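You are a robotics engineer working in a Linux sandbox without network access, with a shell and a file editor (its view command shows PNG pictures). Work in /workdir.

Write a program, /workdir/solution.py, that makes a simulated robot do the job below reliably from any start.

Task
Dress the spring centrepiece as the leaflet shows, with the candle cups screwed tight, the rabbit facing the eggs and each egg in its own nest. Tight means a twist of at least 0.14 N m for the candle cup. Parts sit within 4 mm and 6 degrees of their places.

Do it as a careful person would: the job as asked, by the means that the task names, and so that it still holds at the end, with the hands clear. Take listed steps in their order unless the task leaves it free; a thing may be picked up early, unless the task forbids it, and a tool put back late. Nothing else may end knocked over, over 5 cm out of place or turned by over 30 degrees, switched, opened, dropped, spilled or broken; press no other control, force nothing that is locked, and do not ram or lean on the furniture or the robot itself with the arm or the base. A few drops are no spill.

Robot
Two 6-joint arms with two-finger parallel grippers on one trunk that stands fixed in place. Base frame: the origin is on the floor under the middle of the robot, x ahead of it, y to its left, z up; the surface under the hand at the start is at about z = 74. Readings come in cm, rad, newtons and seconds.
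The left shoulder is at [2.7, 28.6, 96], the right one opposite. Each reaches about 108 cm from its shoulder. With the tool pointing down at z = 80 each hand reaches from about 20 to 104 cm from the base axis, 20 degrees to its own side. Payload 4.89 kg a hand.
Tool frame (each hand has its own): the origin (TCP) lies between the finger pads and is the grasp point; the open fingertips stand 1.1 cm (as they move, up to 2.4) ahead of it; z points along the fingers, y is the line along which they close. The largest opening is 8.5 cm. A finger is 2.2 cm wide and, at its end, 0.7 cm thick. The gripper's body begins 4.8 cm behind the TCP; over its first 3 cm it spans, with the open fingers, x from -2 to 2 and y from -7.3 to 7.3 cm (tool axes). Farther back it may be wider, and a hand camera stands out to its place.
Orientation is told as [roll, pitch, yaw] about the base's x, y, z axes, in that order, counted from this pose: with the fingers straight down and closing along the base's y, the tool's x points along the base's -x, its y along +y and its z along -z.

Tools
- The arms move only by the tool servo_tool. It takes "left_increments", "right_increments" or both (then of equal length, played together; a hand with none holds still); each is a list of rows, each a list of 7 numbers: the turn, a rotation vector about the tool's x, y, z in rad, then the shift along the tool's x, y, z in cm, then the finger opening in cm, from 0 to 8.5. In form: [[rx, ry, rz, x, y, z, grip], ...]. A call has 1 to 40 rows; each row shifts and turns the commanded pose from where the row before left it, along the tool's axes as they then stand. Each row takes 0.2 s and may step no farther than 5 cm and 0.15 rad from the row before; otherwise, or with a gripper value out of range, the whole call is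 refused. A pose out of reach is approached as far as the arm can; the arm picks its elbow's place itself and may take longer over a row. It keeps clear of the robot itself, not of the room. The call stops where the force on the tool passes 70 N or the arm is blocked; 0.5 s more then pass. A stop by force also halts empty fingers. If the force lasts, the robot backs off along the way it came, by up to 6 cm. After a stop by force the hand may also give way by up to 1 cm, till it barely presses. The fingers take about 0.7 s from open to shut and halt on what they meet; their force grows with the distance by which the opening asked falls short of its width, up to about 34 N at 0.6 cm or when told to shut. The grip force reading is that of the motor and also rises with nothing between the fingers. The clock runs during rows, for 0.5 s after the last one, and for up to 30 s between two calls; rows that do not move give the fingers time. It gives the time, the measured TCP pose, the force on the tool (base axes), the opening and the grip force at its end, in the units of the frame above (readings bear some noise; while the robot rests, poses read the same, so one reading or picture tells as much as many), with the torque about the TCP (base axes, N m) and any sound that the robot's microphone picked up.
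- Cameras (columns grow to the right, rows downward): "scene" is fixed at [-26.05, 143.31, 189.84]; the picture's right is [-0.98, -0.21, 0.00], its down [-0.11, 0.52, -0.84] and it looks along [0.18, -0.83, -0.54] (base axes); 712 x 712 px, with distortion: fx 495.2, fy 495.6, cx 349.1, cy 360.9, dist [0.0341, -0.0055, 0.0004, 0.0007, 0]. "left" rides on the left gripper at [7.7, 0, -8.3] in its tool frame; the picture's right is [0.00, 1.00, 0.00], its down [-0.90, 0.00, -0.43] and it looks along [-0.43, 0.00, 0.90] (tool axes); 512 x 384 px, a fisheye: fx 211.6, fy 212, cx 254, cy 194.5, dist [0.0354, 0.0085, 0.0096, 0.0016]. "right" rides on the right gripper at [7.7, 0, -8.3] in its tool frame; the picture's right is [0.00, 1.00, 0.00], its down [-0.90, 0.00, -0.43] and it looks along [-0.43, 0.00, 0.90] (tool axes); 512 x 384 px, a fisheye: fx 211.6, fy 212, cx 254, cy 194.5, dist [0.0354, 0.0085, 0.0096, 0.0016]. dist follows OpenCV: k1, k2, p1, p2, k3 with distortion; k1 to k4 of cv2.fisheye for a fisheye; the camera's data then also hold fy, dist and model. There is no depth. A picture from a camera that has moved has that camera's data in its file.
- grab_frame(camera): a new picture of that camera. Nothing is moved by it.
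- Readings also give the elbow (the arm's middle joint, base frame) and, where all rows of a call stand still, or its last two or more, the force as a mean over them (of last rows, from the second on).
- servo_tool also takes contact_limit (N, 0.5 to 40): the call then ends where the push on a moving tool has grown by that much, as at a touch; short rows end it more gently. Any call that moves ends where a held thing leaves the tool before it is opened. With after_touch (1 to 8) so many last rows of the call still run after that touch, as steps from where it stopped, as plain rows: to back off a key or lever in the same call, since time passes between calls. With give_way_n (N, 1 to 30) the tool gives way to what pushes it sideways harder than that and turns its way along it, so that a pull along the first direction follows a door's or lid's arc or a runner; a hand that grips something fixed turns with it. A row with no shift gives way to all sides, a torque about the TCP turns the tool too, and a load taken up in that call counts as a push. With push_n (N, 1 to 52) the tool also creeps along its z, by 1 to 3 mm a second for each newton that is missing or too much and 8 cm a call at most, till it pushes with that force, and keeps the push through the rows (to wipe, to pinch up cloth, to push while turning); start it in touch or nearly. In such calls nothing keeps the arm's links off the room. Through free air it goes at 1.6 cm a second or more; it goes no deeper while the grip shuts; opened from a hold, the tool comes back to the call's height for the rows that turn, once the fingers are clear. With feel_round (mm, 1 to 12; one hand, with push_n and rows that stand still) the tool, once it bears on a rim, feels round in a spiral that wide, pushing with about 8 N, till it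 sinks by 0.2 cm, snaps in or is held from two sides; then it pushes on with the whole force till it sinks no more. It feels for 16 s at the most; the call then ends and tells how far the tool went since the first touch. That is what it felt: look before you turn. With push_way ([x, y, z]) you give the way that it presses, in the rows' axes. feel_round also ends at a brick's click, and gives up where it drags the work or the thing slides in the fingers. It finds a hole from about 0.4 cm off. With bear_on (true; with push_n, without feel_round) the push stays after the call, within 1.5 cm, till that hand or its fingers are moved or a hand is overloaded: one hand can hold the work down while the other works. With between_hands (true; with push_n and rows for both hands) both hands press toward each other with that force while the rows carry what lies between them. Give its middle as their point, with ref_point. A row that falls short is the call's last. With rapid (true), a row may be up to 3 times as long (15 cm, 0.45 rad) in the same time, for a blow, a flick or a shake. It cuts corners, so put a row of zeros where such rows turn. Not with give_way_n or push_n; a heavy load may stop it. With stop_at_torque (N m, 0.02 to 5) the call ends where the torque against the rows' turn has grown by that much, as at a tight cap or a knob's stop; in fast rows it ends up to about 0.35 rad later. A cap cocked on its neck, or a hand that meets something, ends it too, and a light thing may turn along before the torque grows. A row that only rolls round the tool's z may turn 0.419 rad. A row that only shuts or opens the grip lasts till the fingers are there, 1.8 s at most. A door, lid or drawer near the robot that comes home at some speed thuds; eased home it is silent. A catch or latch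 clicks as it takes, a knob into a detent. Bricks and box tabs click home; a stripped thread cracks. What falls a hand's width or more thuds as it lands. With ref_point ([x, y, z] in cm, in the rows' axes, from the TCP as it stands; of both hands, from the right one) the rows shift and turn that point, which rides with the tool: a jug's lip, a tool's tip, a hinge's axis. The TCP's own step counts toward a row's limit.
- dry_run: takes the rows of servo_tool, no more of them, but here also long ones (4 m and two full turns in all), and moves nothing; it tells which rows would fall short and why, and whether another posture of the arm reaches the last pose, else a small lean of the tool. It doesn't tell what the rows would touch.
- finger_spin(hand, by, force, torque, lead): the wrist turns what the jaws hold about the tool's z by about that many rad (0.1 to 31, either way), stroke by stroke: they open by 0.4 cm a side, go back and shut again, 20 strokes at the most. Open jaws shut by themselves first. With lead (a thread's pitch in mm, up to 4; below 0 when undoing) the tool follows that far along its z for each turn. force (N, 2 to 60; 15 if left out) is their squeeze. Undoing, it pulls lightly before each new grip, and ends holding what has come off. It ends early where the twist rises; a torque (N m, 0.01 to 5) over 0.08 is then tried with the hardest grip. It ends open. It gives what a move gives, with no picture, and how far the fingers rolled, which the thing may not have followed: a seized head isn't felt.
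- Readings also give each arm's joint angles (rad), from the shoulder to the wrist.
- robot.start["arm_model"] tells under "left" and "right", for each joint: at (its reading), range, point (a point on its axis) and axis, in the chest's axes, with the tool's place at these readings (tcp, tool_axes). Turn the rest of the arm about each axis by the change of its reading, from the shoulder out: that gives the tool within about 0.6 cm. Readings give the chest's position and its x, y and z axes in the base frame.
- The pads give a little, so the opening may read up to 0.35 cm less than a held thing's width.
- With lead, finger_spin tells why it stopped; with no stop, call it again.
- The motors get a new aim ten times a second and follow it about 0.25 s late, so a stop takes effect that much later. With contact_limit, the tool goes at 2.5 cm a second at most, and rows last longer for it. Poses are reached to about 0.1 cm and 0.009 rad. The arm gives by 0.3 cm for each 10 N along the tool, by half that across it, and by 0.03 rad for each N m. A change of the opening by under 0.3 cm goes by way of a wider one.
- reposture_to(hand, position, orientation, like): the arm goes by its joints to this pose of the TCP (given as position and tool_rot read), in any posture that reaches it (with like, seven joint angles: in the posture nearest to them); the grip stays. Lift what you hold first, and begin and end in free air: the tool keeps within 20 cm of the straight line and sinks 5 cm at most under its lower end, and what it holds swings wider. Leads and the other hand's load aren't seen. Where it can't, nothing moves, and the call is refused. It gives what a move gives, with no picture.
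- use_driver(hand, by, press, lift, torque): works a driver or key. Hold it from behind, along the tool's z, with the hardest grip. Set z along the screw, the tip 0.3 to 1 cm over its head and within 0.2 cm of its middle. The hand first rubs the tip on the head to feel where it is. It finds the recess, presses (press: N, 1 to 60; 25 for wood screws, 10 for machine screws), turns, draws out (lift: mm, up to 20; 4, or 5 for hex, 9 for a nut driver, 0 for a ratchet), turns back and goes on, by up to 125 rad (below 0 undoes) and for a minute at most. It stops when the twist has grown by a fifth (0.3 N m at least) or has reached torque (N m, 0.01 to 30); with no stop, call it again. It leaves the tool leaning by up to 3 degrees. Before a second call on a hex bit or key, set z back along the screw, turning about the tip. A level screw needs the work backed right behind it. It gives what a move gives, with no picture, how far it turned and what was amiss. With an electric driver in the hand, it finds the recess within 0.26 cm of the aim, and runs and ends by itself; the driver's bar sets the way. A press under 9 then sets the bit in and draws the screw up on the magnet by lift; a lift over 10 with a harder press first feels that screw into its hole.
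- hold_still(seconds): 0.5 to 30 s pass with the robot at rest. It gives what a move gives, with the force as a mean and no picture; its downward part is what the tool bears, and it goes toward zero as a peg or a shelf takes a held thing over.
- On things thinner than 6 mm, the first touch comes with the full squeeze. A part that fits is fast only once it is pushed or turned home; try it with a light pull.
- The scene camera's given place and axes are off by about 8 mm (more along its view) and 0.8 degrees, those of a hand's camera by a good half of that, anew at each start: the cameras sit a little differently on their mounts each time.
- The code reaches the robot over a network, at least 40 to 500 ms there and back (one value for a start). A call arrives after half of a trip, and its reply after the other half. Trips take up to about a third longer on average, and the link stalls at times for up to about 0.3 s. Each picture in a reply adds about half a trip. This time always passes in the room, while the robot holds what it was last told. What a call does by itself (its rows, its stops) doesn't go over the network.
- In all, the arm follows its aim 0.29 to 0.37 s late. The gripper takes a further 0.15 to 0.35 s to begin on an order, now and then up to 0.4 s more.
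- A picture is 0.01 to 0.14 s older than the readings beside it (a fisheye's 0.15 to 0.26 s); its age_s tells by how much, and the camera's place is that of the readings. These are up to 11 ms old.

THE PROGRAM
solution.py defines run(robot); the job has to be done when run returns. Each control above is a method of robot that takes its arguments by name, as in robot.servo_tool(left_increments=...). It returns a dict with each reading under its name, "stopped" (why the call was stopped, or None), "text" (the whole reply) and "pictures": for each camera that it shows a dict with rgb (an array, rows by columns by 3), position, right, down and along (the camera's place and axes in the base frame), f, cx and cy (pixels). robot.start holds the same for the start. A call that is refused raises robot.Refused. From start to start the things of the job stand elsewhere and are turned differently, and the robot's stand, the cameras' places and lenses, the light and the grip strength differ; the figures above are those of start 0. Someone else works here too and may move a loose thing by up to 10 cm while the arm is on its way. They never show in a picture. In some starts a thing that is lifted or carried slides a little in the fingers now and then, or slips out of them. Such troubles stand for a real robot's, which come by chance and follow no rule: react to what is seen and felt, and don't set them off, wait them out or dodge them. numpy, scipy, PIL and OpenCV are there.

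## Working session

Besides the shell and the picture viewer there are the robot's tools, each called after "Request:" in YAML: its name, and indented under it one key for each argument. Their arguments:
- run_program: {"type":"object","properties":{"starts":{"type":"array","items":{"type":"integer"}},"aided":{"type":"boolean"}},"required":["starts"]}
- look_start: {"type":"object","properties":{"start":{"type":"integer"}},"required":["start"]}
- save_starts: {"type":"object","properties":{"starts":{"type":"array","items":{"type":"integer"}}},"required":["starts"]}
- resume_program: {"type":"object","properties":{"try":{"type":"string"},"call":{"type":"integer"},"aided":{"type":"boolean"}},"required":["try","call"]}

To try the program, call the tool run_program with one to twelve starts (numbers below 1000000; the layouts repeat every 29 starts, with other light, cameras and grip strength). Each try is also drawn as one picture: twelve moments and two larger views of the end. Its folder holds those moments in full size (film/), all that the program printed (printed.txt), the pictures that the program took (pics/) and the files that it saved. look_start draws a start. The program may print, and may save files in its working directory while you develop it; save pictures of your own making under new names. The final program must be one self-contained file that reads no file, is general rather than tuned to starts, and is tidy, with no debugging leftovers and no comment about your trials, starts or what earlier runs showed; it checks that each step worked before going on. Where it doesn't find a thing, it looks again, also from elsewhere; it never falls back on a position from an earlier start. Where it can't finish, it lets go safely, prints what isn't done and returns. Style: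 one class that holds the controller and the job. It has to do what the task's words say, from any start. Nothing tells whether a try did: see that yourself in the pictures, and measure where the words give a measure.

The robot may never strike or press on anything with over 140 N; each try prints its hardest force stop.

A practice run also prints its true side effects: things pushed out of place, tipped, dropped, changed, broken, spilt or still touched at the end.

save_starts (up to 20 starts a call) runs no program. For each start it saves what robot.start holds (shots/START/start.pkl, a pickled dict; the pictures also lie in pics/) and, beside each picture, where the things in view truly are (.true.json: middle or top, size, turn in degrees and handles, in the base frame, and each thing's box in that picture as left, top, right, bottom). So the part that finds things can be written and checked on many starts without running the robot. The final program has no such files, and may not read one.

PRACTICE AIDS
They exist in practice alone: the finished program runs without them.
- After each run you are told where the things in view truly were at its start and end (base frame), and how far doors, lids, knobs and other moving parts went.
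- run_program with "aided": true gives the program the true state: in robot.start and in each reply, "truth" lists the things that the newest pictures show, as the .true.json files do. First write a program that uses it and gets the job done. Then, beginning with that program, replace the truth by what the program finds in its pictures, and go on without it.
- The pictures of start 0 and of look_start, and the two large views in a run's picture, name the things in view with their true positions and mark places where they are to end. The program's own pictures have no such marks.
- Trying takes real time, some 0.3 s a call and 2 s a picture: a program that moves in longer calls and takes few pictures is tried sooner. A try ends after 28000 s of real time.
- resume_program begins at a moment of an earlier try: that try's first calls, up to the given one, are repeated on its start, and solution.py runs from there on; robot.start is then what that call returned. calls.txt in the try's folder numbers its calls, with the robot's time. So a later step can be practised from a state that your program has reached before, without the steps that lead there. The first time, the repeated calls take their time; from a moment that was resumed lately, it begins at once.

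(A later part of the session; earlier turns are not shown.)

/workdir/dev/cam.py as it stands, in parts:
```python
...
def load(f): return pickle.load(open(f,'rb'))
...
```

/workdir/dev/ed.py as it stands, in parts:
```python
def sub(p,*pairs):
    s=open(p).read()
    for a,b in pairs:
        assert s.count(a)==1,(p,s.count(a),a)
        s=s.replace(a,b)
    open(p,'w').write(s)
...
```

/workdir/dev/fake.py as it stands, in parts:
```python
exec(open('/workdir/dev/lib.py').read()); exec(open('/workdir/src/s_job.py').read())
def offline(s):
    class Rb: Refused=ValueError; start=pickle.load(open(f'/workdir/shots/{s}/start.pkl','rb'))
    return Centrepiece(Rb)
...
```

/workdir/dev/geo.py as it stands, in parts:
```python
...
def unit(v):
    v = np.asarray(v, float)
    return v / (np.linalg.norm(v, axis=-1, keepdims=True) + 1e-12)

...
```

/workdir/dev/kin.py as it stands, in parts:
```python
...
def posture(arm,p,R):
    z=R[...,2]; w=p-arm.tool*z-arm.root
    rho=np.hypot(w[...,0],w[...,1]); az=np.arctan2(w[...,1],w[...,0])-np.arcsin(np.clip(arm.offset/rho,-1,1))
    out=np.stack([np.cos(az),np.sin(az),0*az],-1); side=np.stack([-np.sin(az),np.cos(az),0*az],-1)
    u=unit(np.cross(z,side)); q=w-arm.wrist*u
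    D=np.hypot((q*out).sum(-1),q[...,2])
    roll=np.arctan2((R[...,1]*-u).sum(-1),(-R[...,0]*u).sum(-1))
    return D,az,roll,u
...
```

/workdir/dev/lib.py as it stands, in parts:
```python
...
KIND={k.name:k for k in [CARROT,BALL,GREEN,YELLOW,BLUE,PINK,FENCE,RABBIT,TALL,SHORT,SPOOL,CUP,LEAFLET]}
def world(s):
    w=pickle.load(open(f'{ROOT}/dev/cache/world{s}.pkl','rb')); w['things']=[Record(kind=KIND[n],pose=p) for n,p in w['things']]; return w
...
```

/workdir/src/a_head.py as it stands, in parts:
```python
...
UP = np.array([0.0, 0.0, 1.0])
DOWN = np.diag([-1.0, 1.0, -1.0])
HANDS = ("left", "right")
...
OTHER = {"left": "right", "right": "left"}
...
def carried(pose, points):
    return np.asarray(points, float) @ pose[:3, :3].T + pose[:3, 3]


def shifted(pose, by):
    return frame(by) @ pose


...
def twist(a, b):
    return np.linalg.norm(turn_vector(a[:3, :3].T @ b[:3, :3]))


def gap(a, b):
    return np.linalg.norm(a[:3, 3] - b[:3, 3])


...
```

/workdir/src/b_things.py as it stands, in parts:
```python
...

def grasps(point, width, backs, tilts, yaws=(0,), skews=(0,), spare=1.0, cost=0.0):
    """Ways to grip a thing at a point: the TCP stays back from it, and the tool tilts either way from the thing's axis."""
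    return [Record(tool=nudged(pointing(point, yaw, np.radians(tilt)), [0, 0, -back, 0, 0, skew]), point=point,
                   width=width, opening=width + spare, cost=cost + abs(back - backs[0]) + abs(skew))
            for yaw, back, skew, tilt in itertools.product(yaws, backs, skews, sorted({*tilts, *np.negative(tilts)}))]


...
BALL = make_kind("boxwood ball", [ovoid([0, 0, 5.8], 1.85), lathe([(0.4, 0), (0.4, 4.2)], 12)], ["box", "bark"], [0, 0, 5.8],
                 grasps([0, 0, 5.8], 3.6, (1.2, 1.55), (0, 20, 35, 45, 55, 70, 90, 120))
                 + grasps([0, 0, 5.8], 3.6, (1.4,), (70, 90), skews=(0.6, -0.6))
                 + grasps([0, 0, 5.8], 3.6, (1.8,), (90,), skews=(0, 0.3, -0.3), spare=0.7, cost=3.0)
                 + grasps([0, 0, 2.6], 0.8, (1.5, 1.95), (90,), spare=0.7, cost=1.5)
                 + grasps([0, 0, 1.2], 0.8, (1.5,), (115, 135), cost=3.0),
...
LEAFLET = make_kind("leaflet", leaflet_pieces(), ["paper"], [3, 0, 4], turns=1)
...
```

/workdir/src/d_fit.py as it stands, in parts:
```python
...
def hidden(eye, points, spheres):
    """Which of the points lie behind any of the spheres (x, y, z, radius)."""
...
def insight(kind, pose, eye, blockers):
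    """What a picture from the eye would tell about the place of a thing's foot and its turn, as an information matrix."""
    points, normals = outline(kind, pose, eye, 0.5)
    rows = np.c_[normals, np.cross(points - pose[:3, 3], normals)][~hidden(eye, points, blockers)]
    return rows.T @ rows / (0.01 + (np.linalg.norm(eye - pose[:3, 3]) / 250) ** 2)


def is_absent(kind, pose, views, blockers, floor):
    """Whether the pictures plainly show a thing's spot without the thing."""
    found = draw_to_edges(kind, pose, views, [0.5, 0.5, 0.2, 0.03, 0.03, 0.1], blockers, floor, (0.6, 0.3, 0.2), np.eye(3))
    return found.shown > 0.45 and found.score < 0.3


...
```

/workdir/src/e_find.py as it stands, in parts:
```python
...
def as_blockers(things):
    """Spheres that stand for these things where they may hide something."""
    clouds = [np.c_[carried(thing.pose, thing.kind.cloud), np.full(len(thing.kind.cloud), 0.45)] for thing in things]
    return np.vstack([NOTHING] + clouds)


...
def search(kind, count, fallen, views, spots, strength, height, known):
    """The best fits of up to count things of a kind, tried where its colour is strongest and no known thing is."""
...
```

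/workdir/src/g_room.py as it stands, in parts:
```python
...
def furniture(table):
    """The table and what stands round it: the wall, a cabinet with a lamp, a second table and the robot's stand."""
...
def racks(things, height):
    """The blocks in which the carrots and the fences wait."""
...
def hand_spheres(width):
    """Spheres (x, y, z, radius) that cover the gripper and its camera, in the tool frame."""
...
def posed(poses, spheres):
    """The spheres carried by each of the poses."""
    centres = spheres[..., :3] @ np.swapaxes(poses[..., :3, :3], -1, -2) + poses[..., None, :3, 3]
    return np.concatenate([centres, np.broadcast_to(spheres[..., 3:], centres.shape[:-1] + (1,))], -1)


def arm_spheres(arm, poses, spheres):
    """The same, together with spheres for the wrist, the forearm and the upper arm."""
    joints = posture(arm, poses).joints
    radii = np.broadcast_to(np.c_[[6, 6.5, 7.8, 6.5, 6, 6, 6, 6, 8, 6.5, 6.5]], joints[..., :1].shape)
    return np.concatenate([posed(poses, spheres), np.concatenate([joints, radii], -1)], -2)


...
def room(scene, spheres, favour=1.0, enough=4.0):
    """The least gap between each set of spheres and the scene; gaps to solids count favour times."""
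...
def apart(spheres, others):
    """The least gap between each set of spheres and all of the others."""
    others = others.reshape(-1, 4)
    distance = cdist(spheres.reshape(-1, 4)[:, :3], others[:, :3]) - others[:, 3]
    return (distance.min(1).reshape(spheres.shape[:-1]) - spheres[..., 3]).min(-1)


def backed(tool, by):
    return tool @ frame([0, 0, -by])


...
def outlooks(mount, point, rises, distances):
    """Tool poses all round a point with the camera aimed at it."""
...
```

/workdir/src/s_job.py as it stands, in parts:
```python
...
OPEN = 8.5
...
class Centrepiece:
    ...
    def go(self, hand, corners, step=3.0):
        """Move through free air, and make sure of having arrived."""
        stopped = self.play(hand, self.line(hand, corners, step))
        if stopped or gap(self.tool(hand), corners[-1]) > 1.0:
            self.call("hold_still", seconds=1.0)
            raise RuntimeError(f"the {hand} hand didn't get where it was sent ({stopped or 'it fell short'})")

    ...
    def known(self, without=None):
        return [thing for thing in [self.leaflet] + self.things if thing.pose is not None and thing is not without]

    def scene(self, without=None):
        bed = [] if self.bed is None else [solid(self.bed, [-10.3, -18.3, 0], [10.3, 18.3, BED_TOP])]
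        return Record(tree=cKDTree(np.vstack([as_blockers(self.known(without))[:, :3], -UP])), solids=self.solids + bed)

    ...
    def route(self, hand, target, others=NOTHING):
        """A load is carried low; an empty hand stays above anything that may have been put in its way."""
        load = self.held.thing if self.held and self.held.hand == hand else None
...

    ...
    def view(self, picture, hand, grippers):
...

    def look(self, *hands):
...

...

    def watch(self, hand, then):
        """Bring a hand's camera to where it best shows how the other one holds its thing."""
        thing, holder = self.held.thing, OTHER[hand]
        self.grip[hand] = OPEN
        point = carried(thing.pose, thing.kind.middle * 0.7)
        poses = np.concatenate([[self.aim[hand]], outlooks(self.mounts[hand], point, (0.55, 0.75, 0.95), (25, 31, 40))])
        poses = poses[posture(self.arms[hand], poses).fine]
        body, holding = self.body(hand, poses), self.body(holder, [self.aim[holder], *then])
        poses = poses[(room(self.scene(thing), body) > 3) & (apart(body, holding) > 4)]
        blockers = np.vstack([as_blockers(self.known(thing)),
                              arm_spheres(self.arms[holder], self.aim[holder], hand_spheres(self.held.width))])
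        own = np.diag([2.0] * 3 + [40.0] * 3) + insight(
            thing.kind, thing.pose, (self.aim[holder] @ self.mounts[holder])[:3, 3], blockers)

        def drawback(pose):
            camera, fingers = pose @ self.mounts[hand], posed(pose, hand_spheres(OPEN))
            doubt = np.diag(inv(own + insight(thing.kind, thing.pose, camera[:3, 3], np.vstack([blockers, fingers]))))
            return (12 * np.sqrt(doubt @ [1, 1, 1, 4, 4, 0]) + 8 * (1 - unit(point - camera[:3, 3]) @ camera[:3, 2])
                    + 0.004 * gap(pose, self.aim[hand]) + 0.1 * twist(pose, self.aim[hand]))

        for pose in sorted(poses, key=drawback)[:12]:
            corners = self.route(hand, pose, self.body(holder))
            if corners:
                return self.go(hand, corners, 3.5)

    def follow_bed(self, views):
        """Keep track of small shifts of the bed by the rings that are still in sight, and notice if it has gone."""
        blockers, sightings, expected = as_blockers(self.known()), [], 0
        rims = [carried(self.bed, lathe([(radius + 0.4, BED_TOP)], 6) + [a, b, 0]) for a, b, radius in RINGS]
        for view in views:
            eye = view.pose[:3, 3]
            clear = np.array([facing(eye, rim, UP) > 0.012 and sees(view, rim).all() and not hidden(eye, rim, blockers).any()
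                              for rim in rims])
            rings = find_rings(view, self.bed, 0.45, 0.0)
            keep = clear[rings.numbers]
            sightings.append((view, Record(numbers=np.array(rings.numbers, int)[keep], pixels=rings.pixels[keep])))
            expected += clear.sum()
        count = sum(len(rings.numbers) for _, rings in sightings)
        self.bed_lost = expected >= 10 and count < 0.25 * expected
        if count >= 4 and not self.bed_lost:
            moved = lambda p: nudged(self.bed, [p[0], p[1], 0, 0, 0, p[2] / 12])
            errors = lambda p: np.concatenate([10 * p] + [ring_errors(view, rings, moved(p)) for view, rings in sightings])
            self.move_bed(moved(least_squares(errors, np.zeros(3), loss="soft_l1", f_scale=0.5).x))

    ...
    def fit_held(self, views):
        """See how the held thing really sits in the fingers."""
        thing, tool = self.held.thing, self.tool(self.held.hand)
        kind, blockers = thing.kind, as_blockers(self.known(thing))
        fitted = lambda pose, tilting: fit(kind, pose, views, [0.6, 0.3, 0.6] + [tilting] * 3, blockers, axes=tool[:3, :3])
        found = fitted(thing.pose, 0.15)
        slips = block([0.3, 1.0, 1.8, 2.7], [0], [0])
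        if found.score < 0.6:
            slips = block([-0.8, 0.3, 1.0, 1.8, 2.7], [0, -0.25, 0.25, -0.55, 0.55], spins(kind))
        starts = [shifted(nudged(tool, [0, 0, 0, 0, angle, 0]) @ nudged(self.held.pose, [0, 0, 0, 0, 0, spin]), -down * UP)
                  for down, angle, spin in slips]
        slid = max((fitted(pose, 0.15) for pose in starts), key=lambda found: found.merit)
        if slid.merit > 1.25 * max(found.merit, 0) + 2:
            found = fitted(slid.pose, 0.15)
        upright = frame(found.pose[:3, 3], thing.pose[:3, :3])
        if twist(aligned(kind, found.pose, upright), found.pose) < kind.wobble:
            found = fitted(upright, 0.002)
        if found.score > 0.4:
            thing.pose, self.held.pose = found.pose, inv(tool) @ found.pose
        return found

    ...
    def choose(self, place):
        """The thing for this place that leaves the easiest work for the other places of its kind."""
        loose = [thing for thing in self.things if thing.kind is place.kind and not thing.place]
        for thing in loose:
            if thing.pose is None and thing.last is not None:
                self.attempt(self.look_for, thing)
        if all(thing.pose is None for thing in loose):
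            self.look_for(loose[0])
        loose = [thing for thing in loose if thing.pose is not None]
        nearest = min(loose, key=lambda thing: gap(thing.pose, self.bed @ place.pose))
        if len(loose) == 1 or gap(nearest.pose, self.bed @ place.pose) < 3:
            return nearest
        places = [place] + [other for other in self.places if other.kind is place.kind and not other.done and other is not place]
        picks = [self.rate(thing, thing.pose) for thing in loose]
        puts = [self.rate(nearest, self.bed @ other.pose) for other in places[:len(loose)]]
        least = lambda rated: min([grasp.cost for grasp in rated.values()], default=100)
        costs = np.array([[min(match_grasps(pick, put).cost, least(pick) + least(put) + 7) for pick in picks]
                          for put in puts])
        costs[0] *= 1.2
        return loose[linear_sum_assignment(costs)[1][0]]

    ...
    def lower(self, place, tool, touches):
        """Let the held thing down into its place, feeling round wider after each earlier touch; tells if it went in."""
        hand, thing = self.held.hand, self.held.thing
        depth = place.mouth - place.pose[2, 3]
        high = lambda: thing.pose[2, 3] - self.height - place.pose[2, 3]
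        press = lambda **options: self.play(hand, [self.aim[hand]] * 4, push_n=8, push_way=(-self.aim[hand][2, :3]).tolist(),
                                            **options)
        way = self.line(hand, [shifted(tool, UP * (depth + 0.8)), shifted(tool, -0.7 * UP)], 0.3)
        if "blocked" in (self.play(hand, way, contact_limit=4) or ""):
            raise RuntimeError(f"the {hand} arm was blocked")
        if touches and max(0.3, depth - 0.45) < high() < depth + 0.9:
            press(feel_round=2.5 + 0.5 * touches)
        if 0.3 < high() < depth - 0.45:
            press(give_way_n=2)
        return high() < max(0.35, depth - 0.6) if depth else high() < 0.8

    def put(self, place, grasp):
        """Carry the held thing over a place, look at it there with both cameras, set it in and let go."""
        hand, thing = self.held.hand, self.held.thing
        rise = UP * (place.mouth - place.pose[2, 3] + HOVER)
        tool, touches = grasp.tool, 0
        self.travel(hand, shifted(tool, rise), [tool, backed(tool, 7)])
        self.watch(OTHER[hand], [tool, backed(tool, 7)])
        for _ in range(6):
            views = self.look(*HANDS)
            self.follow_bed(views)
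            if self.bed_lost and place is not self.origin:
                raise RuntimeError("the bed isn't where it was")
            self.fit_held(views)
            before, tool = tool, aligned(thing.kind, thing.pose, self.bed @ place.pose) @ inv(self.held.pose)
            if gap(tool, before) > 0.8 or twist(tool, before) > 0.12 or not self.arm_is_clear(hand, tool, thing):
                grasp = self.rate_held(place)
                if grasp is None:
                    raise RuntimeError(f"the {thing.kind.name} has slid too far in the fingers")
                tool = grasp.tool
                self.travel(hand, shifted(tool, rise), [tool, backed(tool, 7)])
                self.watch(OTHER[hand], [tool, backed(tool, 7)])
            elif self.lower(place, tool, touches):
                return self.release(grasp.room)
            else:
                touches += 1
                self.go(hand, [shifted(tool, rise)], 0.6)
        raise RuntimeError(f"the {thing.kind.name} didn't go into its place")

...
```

```bash
cd /workdir && cat > dev/t_slid.py <<'E'
import re,glob,numpy as np
for f in sorted(glob.glob('runs/0[12][0-9]_start*/log.txt')):
    if int(f[5:8])<16: continue
    L=open(f).read().split('\n'); name=None
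    for i,l in enumerate(L):
        if 'PLAN' in l: name=re.search(r'PLAN (.*?) \[',l)[1]
        m=re.search(r'\]   held (\S+)/(\S+) \[(.*?)\] \[(.*?)\]',l)
        if m:
            d=np.array(m[3].split(),float); a=np.array(m[4].split(),float)
            if np.abs(d).max()>0.8 or np.abs(a).max()>12 or float(m[1])<0.45:
                nxt=[x for x in L[i+1:i+8] if 'lower' in x or 'TROUBLE' in x][:2]
                print(f[5:-8],name,m[1],m[2],d,a,'|',' ; '.join(re.sub(r'^\[.*?\]\s+','',x)[:34] for x in nxt))
E
python dev/t_slid.py | cut -c1-200
```

```text
020_start24 carrot 0.76 0.9 [ 0.44 -0.1  -1.69] [  0.  -14.3  -0. ] | TROUBLE fill RuntimeError('the car ; lower True [-0.02  0.06 -0.69] [-1
020_start24 green egg 0.43 1.1 [-0.04  0.01 -0.03] [ 0.  0. -0.] | lower True [-0.09  0.16 -0.04] [0. ; lower True [ 0.19  0.05 -0.08] [-0
020_start26 fence 0.76 1.0 [0.   0.35 0.38] [15.  -1.5 -0.3] | lower FAILED [ 0.09 -0.07  1.32] [ ; lower True [ 0.1  -0.1  -0.01] [0.
021_start27 carrot 0.57 1.0 [ 0.06 -0.18  0.08] [-12.6   2.    0. ] | lower FAILED [-0.02 -0.18  3.44] [ ; lower FAILED [ 0.19 -0.32  4.8 ] [
021_start27 carrot 0.54 1.0 [-0.01 -0.05  0.09] [-18.4  -6.1   0.1] | lower FAILED [ 0.19 -0.32  4.8 ] [ ; TROUBLE fill RuntimeError('the car
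021_start39 green egg 0.53 1.2 [-0.    0.08 -0.71] [  5.8 -14.8  -0. ] | lower True [ 0.01 -0.    0.21] [-0 ; TROUBLE fill RuntimeError("the gre
021_start39 fence 0.56 1.1 [ 0.   -1.11 -1.92] [-35.4   0.6  -1. ] | TROUBLE fill RuntimeError('the fen
021_start39 fence 0.54 1.3 [ 0.18 -0.24 -1.15] [-17.9   4.   -1. ] | lower FAILED [ 0.02 -0.14  2.93] [ ; lower FAILED [-0.1  -0.05  2.78] [
021_start39 fence 0.44 1.4 [-0.05  0.2  -0.07] [-0. -0.  0.] | lower FAILED [-0.1  -0.05  2.78] [ ; lower FAILED [ 0.13 -0.08  2.61] [
021_start39 fence 0.42 1.4 [ 0.03 -0.01 -0.08] [ 0. -0. -0.] | lower FAILED [ 0.13 -0.08  2.61] [ ; lower FAILED [0.04 0.   2.55] [0.9
021_start53 boxwood ball 0.91 0.4 [0.16 0.11 1.26] [-14.8   0.1   1.3] | lower True [ 0.06  0.05 -0.09] [0. ; lower True [ 0.06 -0.09  0.08] [0.
023_start64 yellow egg 0.80 0.9 [-0.11  0.02 -0.25] [ -4.1 -13.7  -0. ] | lower True [ 0.02  0.19 -0.03] [0. ; TROUBLE fill RuntimeError('the fin
023_start65 pink egg 0.88 1.2 [ 0.81 -0.24 -0.39] [ -6.1 -15.8   0.1] | lower True [ 0.1  -0.01  0.06] [0. ; lower True [ 0.05 -0.09 -0.07] [-0
023_start66 boxwood ball 0.36 1.3 [0. 0. 0.] [0. 0. 0.] | lower True [ 0.03 -0.03  0.17] [-0
023_start70 rabbit 0.49 1.3 [-0.   -0.04 -2.47] [0.1 1.2 3.1] | lower True [ 0.1  -0.07 -0.35] [1. ; TROUBLE fill RuntimeError("the rab
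023_start70 rabbit 0.37 1.6 [0. 0. 0.] [0. 0. 0.] | lower True [ 0.1  -0.07 -0.35] [1. ; TROUBLE fill RuntimeError("the rab
024_start115 fence 0.46 1.3 [-0.03 -0.07 -1.13] [-3.4  0.1  0.2] | TROUBLE fill RuntimeError('the fen ; lower True [ 0.07  0.01 -0.66] [-0
024_start115 fence 0.44 1.6 [-0.07 -1.26 -1.62] [-33.4   1.    0.3] | TROUBLE fill RuntimeError('the fen ; lower True [ 0.07  0.01 -0.66] [-0
024_start115 fence 0.48 1.5 [0.04 1.53 1.43] [36.3 -0.5 -0.2] | lower True [ 0.07  0.01 -0.66] [-0 ; lower True [ 0.09  0.1  -0.12] [0.
024_start115 fence 0.41 1.1 [ 0.07  0.14 -0.17] [-3.1  0.2  0.1] | lower True [-0.06 -0.08 -0.63] [0. ; lower True [-0.02 -0.07  0.03] [0.
024_start115 boxwood ball 0.70 1.3 [ 0.07 -0.1  -0.53] [ 0.  16.9 -1.2] | lower True [ 0.11 -0.21 -0.22] [-0 ; lower True [-0.02  0.04 -0.06] [0.
```

```bash
cd /workdir && cp -r src dev/src_024 && cat dev/ed.py && cat > /tmp/e1.py <<'E'
exec(open('/workdir/dev/ed.py').read())
p='/workdir/src/s_job.py'
s=open(p).read()
a=s.index('    def watch(self, hand, then):'); b=s.index('    def follow_bed(self, views):')
s=s[:a]+'''    def watch(self, hand, then, seen=()):
        """Bring a hand's camera to where it best shows how the other one holds its thing; tells whether it went.

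        If the thing has been seen already, the hand goes only to a place that would show much more.
        """
        thing, holder = self.held.thing, OTHER[hand]
        self.grip[hand] = OPEN
        point = carried(thing.pose, thing.kind.middle * 0.7)
        poses = np.concatenate([[self.aim[hand]], outlooks(self.mounts[hand], point, (0.55, 0.75, 0.95), (25, 31, 40))])
        poses = poses[posture(self.arms[hand], poses).fine]
        body, holding = self.body(hand, poses), self.body(holder, [self.aim[holder], *then])
        poses = poses[(room(self.scene(thing), body) > 3) & (apart(body, holding) > 4)]
        blockers = np.vstack([as_blockers(self.known(thing)),
                              arm_spheres(self.arms[holder], self.aim[holder], hand_spheres(self.held.width))])
        cameras = [view.pose for view in seen] or [self.aim[holder] @ self.mounts[holder]]
        so_far = sum(insight(thing.kind, thing.pose, camera[:3, 3], blockers) for camera in cameras)
        options = []
        for pose in poses:
            camera, fingers = pose @ self.mounts[hand], posed(pose, hand_spheres(OPEN))
            left = doubt(so_far + insight(thing.kind, thing.pose, camera[:3, 3], np.vstack([blockers, fingers])))
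            if not seen or left < 0.72 * doubt(so_far):
                options.append((12 * left + 8 * (1 - unit(point - camera[:3, 3]) @ camera[:3, 2])
                                + 0.004 * gap(pose, self.aim[hand]) + 0.1 * twist(pose, self.aim[hand]), pose))
        for _, pose in sorted(options, key=lambda option: option[0])[:12]:
            corners = self.route(hand, pose, self.body(holder))
            if corners:
                self.go(hand, corners, 3.5)
                return True
        return False

'''+s[b:]
open(p,'w').write(s)
sub(p,('''                raise RuntimeError("the bed isn't where it was")
            self.fit_held(views)
''','''                raise RuntimeError("the bed isn't where it was")
            if self.watch(OTHER[hand], [tool, backed(tool, 7)], views):
                views += self.look(OTHER[hand])
            self.fit_held(views)
'''),
('''        if slid.merit > 1.25 * max(found.merit, 0) + 2:
            found = fitted(slid.pose, 0.15)''','''        if slid.score > 0.5 and slid.merit > 1.25 * max(found.merit, 0) + 2:
            found = fitted(slid.pose, 0.15)'''),
('''        """The thing for this place that leaves the easiest work for the other places of its kind."""''',
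 '''        """The thing that lies in this place's way, or else the one that leaves the easiest work for the other places."""'''),
('''        nearest = min(loose, key=lambda thing: gap(thing.pose, self.bed @ place.pose))
        if len(loose) == 1 or gap(nearest.pose, self.bed @ place.pose) < 3:
''','''        wanted = carried(self.bed @ place.pose, place.kind.cloud)
        distance = lambda thing: cdist(carried(thing.pose, place.kind.cloud), wanted).min()
        nearest = min(loose, key=distance)
        if len(loose) == 1 or distance(nearest) < 0.8:
'''),
('''        return high() < max(0.35, depth - 0.6) if depth else high() < 0.8
''','''        aside = np.linalg.norm((thing.pose - self.bed @ place.pose)[:2, 3])
        return high() < max(0.35, depth - 0.6) and aside < 0.7 if depth else high() < 0.8
'''))
sub('/workdir/src/d_fit.py',('''def is_absent(''','''def doubt(information):
    """How unsure the place of a thing's foot and its lean remain, given this information."""
    return np.sqrt(np.diag(inv(information + np.diag([2.0] * 3 + [40.0] * 3))) @ [1, 1, 1, 4, 4, 0])


def is_absent('''))
E
python /tmp/e1.py && cat > dev/t_watch2.py <<'E'
exec(open('/workdir/dev/fake.py').read())
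# records only (no pictures)
def state(name,n):
    rec={r['n']:r for r in pickle.load(open(f'/workdir/runs/{name}/records.pkl','rb'))}; R=list(rec.values()); r=rec[n]
    s=int(name.split('start')[1])%29; c=offline(s)
    c.bed=r['bed']; c.height=c.bed[2,3]; c.table=r.get('table') or world(s)['table']
    c.mounts={h:[x for x in R if x['hand']==h][-1]['mount'] for h in HANDS}
    for k,p in r['things']:
        if KIND[k] is LEAFLET: c.leaflet.pose=p
        else: [o for o in c.things if o.kind is KIND[k] and o.pose is None][0].pose=p
    first=[x for x in R if x['n']>50][0]
    c.solids=furniture(c.table)+racks([Record(kind=KIND[k],pose=p) for k,p in first['things']],c.height)
    for h,(T,w) in r['grippers'].items(): c.aim[h]=T; c.grip[h]=w; c.reading[h+'_position']=T[:3,3]; c.reading[h+'_tool_rot']=Rotation.from_matrix(T[:3,:3]@DOWN).as_euler('xyz'); c.reading[h+'_width']=w
    _,_,h,t=min((np.linalg.norm(carried(t.pose,t.kind.core)-T[:3,3]),id(t),h,t) for t in c.known() if t.kind.name==r['held'] for h,(T,w) in r['grippers'].items())
    c.held=Record(hand=h,thing=t,pose=inv(c.aim[h])@t.pose,width=r['grippers'][h][1],opening=r['grippers'][h][1]+1)
    return c,[Record(pose=rec[m]['pose']) for m in (n-1,n)]
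out=pickle.load(open('dev/cache/doubt.pkl','rb'))
rng=np.random.default_rng(0)
cases=[x for x in out if x['name']=='boxwood ball' and x['xy']>0.12]+[out[i] for i in rng.choice(len(out),40,replace=False)]
for x in cases:
    c,seen=state(x['f'],x['n']); h=c.held.hand; went=[]
    c.go=lambda hand,corners,step:went.append(corners[-1])
    tool=shifted(c.aim[h],-4.4*UP); t0=time.time()
    r=c.watch(OTHER[h],[tool,backed(tool,7)],seen)
    print(x['f'],x['name'],x['fails'],'%.2f'%x['doubt'],r,'%.1fs'%(time.time()-t0),'moved %.0f cm'%gap(went[0],c.aim[OTHER[h]]) if r else '')
E
python dev/t_watch2.py
```

```text
def sub(p,*pairs):
    s=open(p).read()
    for a,b in pairs:
        assert s.count(a)==1,(p,s.count(a),a)
        s=s.replace(a,b)
    open(p,'w').write(s)
def span(p,start,end,new):
    s=open(p).read(); assert s.count(start)==1,start; i=s.index(start); j=s.index(end,i+1); open(p,'w').write(s[:i]+new+s[j:])
016_start2 boxwood ball 0 0.22 True 0.2s moved 9 cm
016_start2 boxwood ball 1 0.19 True 0.1s moved 11 cm
016_start5 boxwood ball 2 0.20 True 0.8s moved 16 cm
017_start13 boxwood ball 0 0.25 True 0.0s moved 14 cm
017_start14 boxwood ball 6 0.25 True 0.0s moved 14 cm
017_start14 boxwood ball 6 0.21 True 0.1s moved 8 cm
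017_start14 boxwood ball 6 0.34 True 0.0s moved 6 cm
017_start14 boxwood ball 0 0.21 True 0.1s moved 8 cm
017_start15 boxwood ball 1 0.19 True 0.1s moved 11 cm
017_start18 boxwood ball 1 0.19 True 0.2s moved 12 cm
017_start18 boxwood ball 0 0.22 True 0.1s moved 12 cm
017_start19 boxwood ball 1 0.20 True 0.1s moved 11 cm
017_start19 boxwood ball 1 0.21 True 0.1s moved 14 cm
020_start21 boxwood ball 1 0.25 False 0.0s 
020_start23 boxwood ball 0 0.23 True 0.8s moved 14 cm
020_start25 boxwood ball 1 0.22 True 0.1s moved 10 cm
021_start27 boxwood ball 1 0.24 True 0.0s moved 12 cm
021_start27 boxwood ball 1 0.20 True 0.1s moved 12 cm
021_start33 boxwood ball 0 0.14 True 0.1s moved 14 cm
021_start40 boxwood ball 1 0.25 True 0.0s moved 14 cm
023_start64 boxwood ball 1 0.23 True 0.1s moved 11 cm
023_start69 boxwood ball 1 0.20 True 0.2s moved 8 cm
023_start69 boxwood ball 1 0.24 True 0.0s moved 5 cm
023_start71 boxwood ball 1 0.24 False 0.0s 
024_start108 boxwood ball 3 0.25 False 0.0s 
024_start110 boxwood ball 0 0.24 True 0.8s moved 13 cm
024_start112 boxwood ball 1 0.22 True 0.1s moved 9 cm
024_start114 boxwood ball 0 0.22 True 0.1s moved 12 cm
024_start115 boxwood ball 6 0.20 True 0.3s moved 11 cm
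024_start115 boxwood ball 0 0.22 True 0.1s moved 11 cm
024_start119 boxwood ball 4 0.22 True 0.1s moved 9 cm
024_start120 boxwood ball 1 0.20 True 0.2s moved 11 cm
024_start112 fence 1 0.10 True 0.2s moved 21 cm
021_start30 candle cup 1 0.06 False 0.1s 
021_start39 green egg 0 0.20 False 0.1s 
021_start39 fence 0 0.10 True 0.1s moved 17 cm
023_start71 tall candle 0 0.08 False 0.1s 
016_start5 tall candle 0 0.07 False 0.1s 
016_start0 blue egg 0 0.22 False 0.1s 
024_start113 fence 0 0.09 True 0.2s moved 20 cm
023_start70 rabbit 0 0.06 False 0.2s 
017_start18 candle cup 0 0.07 True 0.1s moved 24 cm
016_start2 candle cup 1 0.07 True 0.2s moved 24 cm
023_start65 boxwood ball 1 0.10 False 0.0s 
016_start12 fence 0 0.09 True 0.2s moved 11 cm
017_start13 pink egg 0 0.20 False 0.1s 
021_start30 green egg 0 0.19 False 0.1s 
024_start119 carrot 0 0.13 False 0.0s 
016_start5 boxwood ball 2 0.20 True 0.8s moved 16 cm
016_start12 green egg 0 0.20 False 0.1s 
016_start6 carrot 0 0.13 False 0.0s 
020_start26 fence 0 0.11 True 0.2s moved 18 cm
021_start53 green egg 0 0.19 False 0.0s 
024_start112 boxwood ball 0 0.11 False 0.1s 
023_start69 green egg 0 0.19 False 0.1s 
024_start109 boxwood ball 0 0.11 False 0.1s 
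020_start24 carrot 0 0.13 False 0.1s 
017_start18 boxwood ball 1 0.19 True 0.1s moved 12 cm
021_start39 boxwood ball 1 0.09 False 0.1s 
021_start30 boxwood ball 0 0.09 False 0.1s 
024_start114 boxwood ball 0 0.09 False 0.1s 
023_start67 candle cup 0 0.07 True 0.1s moved 22 cm
024_start115 blue egg 0 0.21 False 0.1s 
017_start13 boxwood ball 1 0.12 False 0.1s 
024_start110 rabbit 0 0.07 False 0.1s 
021_start37 pink egg 0 0.20 False 0.1s 
016_start0 fence 1 0.09 True 0.1s moved 14 cm
017_start20 candle cup 1 0.05 False 0.1s 
017_start19 short candle 1 0.08 False 0.0s 
024_start111 fence 0 0.11 True 0.1s moved 16 cm
023_start64 boxwood ball 1 0.23 True 0.1s moved 11 cm
023_start64 pink egg 0 0.20 True 0.1s moved 9 cm
```

```bash
cd /workdir && sed -i 's/if not seen or left < 0.72 \* doubt(so_far):/if not seen or left < doubt(so_far) - 0.045:/' src/s_job.py && python dev/t_watch2.py | awk '{$1="";print}' | sort | cut -c1-60
```

```text
 blue egg 0 0.21 False 0.1s
 blue egg 0 0.22 False 0.1s
 boxwood ball 0 0.09 False 0.1s
 boxwood ball 0 0.09 False 0.1s
 boxwood ball 0 0.11 False 0.1s
 boxwood ball 0 0.11 False 0.1s
 boxwood ball 0 0.14 True 0.1s moved 14 cm
 boxwood ball 0 0.21 True 0.1s moved 8 cm
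 boxwood ball 0 0.22 True 0.1s moved 11 cm
 boxwood ball 0 0.22 True 0.1s moved 12 cm
 boxwood ball 0 0.22 True 0.2s moved 12 cm
 boxwood ball 0 0.22 True 0.2s moved 9 cm
 boxwood ball 0 0.23 True 0.9s moved 14 cm
 boxwood ball 0 0.24 True 0.9s moved 13 cm
 boxwood ball 0 0.25 True 0.0s moved 14 cm
 boxwood ball 1 0.09 False 0.1s
 boxwood ball 1 0.10 False 0.0s
 boxwood ball 1 0.12 False 0.1s
 boxwood ball 1 0.19 True 0.1s moved 11 cm
 boxwood ball 1 0.19 True 0.1s moved 11 cm
 boxwood ball 1 0.19 True 0.1s moved 12 cm
 boxwood ball 1 0.19 True 0.1s moved 12 cm
 boxwood ball 1 0.20 True 0.1s moved 11 cm
 boxwood ball 1 0.20 True 0.2s moved 11 cm
 boxwood ball 1 0.20 True 0.2s moved 12 cm
 boxwood ball 1 0.20 True 0.2s moved 8 cm
 boxwood ball 1 0.21 True 0.1s moved 14 cm
 boxwood ball 1 0.22 True 0.1s moved 10 cm
 boxwood ball 1 0.22 True 0.1s moved 9 cm
 boxwood ball 1 0.23 True 0.1s moved 11 cm
 boxwood ball 1 0.23 True 0.1s moved 11 cm
 boxwood ball 1 0.24 True 0.0s moved 0 cm
 boxwood ball 1 0.24 True 0.1s moved 3 cm
 boxwood ball 1 0.24 True 0.1s moved 5 cm
 boxwood ball 1 0.25 True 0.0s moved 0 cm
 boxwood ball 1 0.25 True 0.1s moved 0 cm
 boxwood ball 2 0.20 True 0.8s moved 16 cm
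 boxwood ball 2 0.20 True 0.8s moved 16 cm
 boxwood ball 3 0.25 True 0.0s moved 0 cm
 boxwood ball 4 0.22 True 0.1s moved 9 cm
 boxwood ball 6 0.20 True 0.3s moved 11 cm
 boxwood ball 6 0.21 True 0.1s moved 8 cm
 boxwood ball 6 0.25 True 0.0s moved 14 cm
 boxwood ball 6 0.34 True 0.0s moved 6 cm
 candle cup 0 0.07 False 0.1s
 candle cup 0 0.07 False 0.1s
 candle cup 1 0.05 False 0.1s
 candle cup 1 0.06 False 0.1s
 candle cup 1 0.07 False 0.1s
 carrot 0 0.13 False 0.0s
 carrot 0 0.13 False 0.1s
 carrot 0 0.13 False 0.1s
 fence 0 0.09 False 0.1s
 fence 0 0.09 False 0.2s
 fence 0 0.10 False 0.1s
 fence 0 0.11 False 0.1s
 fence 0 0.11 False 0.1s
 fence 1 0.09 False 0.1s
 fence 1 0.10 False 0.2s
 green egg 0 0.19 False 0.0s
 green egg 0 0.19 False 0.1s
 green egg 0 0.19 False 0.1s
 green egg 0 0.20 False 0.1s
 green egg 0 0.20 False 0.1s
 pink egg 0 0.20 False 0.1s
 pink egg 0 0.20 False 0.1s
 pink egg 0 0.20 True 0.1s moved 9 cm
 rabbit 0 0.06 False 0.2s
 rabbit 0 0.07 False 0.2s
 short candle 1 0.08 False 0.0s
 tall candle 0 0.07 False 0.1s
 tall candle 0 0.08 False 0.1s
```

```bash
cd /workdir && cat > /tmp/e2.py <<'E'
exec(open('/workdir/dev/ed.py').read())
sub('/workdir/src/s_job.py',('if not seen or left < doubt(so_far) - 0.045:','if not seen or left < doubt(so_far) - 0.045 and gap(pose, self.aim[hand]) > 3:'))
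sub('/workdir/src/b_things.py',
('''def grasps(point, width, backs, tilts, yaws=(0,), skews=(0,), spare=1.0, cost=0.0):
    """Ways to grip a thing at a point: the TCP stays back from it, and the tool tilts either way from the thing's axis."""
''','''def grasps(point, width, backs, tilts, yaws=(0,), skews=(0,), spare=1.0, cost=0.0, blind=0.0):
    """Ways to grip a thing at a point: the TCP stays back from it, and the tool tilts either way from the thing's axis.

    blind is the added cost of the tilts that bring the camera over the thing's top, from where its foot is hidden.
    """
'''),
('cost=cost + abs(back - backs[0]) + abs(skew))','cost=cost + abs(back - backs[0]) + abs(skew) + blind * (tilt > 0))'),
('(0, 20, 35, 45, 55, 70, 90, 120))','(0, 20, 35, 45, 55, 70, 90, 120), blind=0.6)'))
E
python /tmp/e2.py; python -c "
exec(open('/workdir/dev/lib.py').read())
for h in BALL.holds[:15]: print(h.cost, h.tool[:3,2], carried(h.tool,[7.7,0,-8.3]))
"
```

```text
0.0 [0.87 0.   0.5 ] [-4.38  0.   -5.62]
0.0 [ 1.  0. -0.] [-9.5  0.  -1.9]
0.0 [ 0.94  0.   -0.34] [-11.56   0.     1.81]
0.0 [ 0.82  0.   -0.57] [-12.2    0.     4.94]
0.0 [ 0.71  0.   -0.71] [-12.16   0.     7.07]
0.0 [ 0.57  0.   -0.82] [-11.76   0.     9.17]
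0.0 [ 0.34  0.   -0.94] [-10.48   0.    12.09]
0.0 [ 0.  0. -1.] [-7.7  0.  15.3]
0.6 [-0.34  0.   -0.94] [-3.99  0.   17.36]
0.6 [-0.57  0.   -0.82] [-0.86  0.   18.  ]
0.6 [-0.71  0.   -0.71] [ 1.27  0.   17.96]
0.6 [-0.82  0.   -0.57] [ 3.37  0.   17.56]
0.6 [-0.94  0.   -0.34] [ 6.29  0.   16.28]
0.6 [-1.  0. -0.] [ 9.5  0.  13.5]
0.6 [-0.87  0.    0.5 ] [12.08  0.    7.72]
```

```bash
cd /workdir && sed -i 's/blind \* (tilt > 0))/blind * (0 < tilt < 80))/' src/b_things.py && dev/mk.sh && python -c "import ast;ast.parse(open('solution.py').read())" && python -c "import solution" && rm -f log.txt; awk 'length>130' src/*.py | wc -l; cat dev/mk.sh; df -h /workdir | tail -1
```

```text
1875 solution.py
0
#!/bin/bash
cd /workdir
if [ "$1" = final ]; then cat src/*.py > solution.py; else cat src/*.py dev/hooks.py $1 > solution.py; fi
python -m py_compile solution.py && wc -l solution.py
/dev/vda        252G  2.0G   80G   3% /
```

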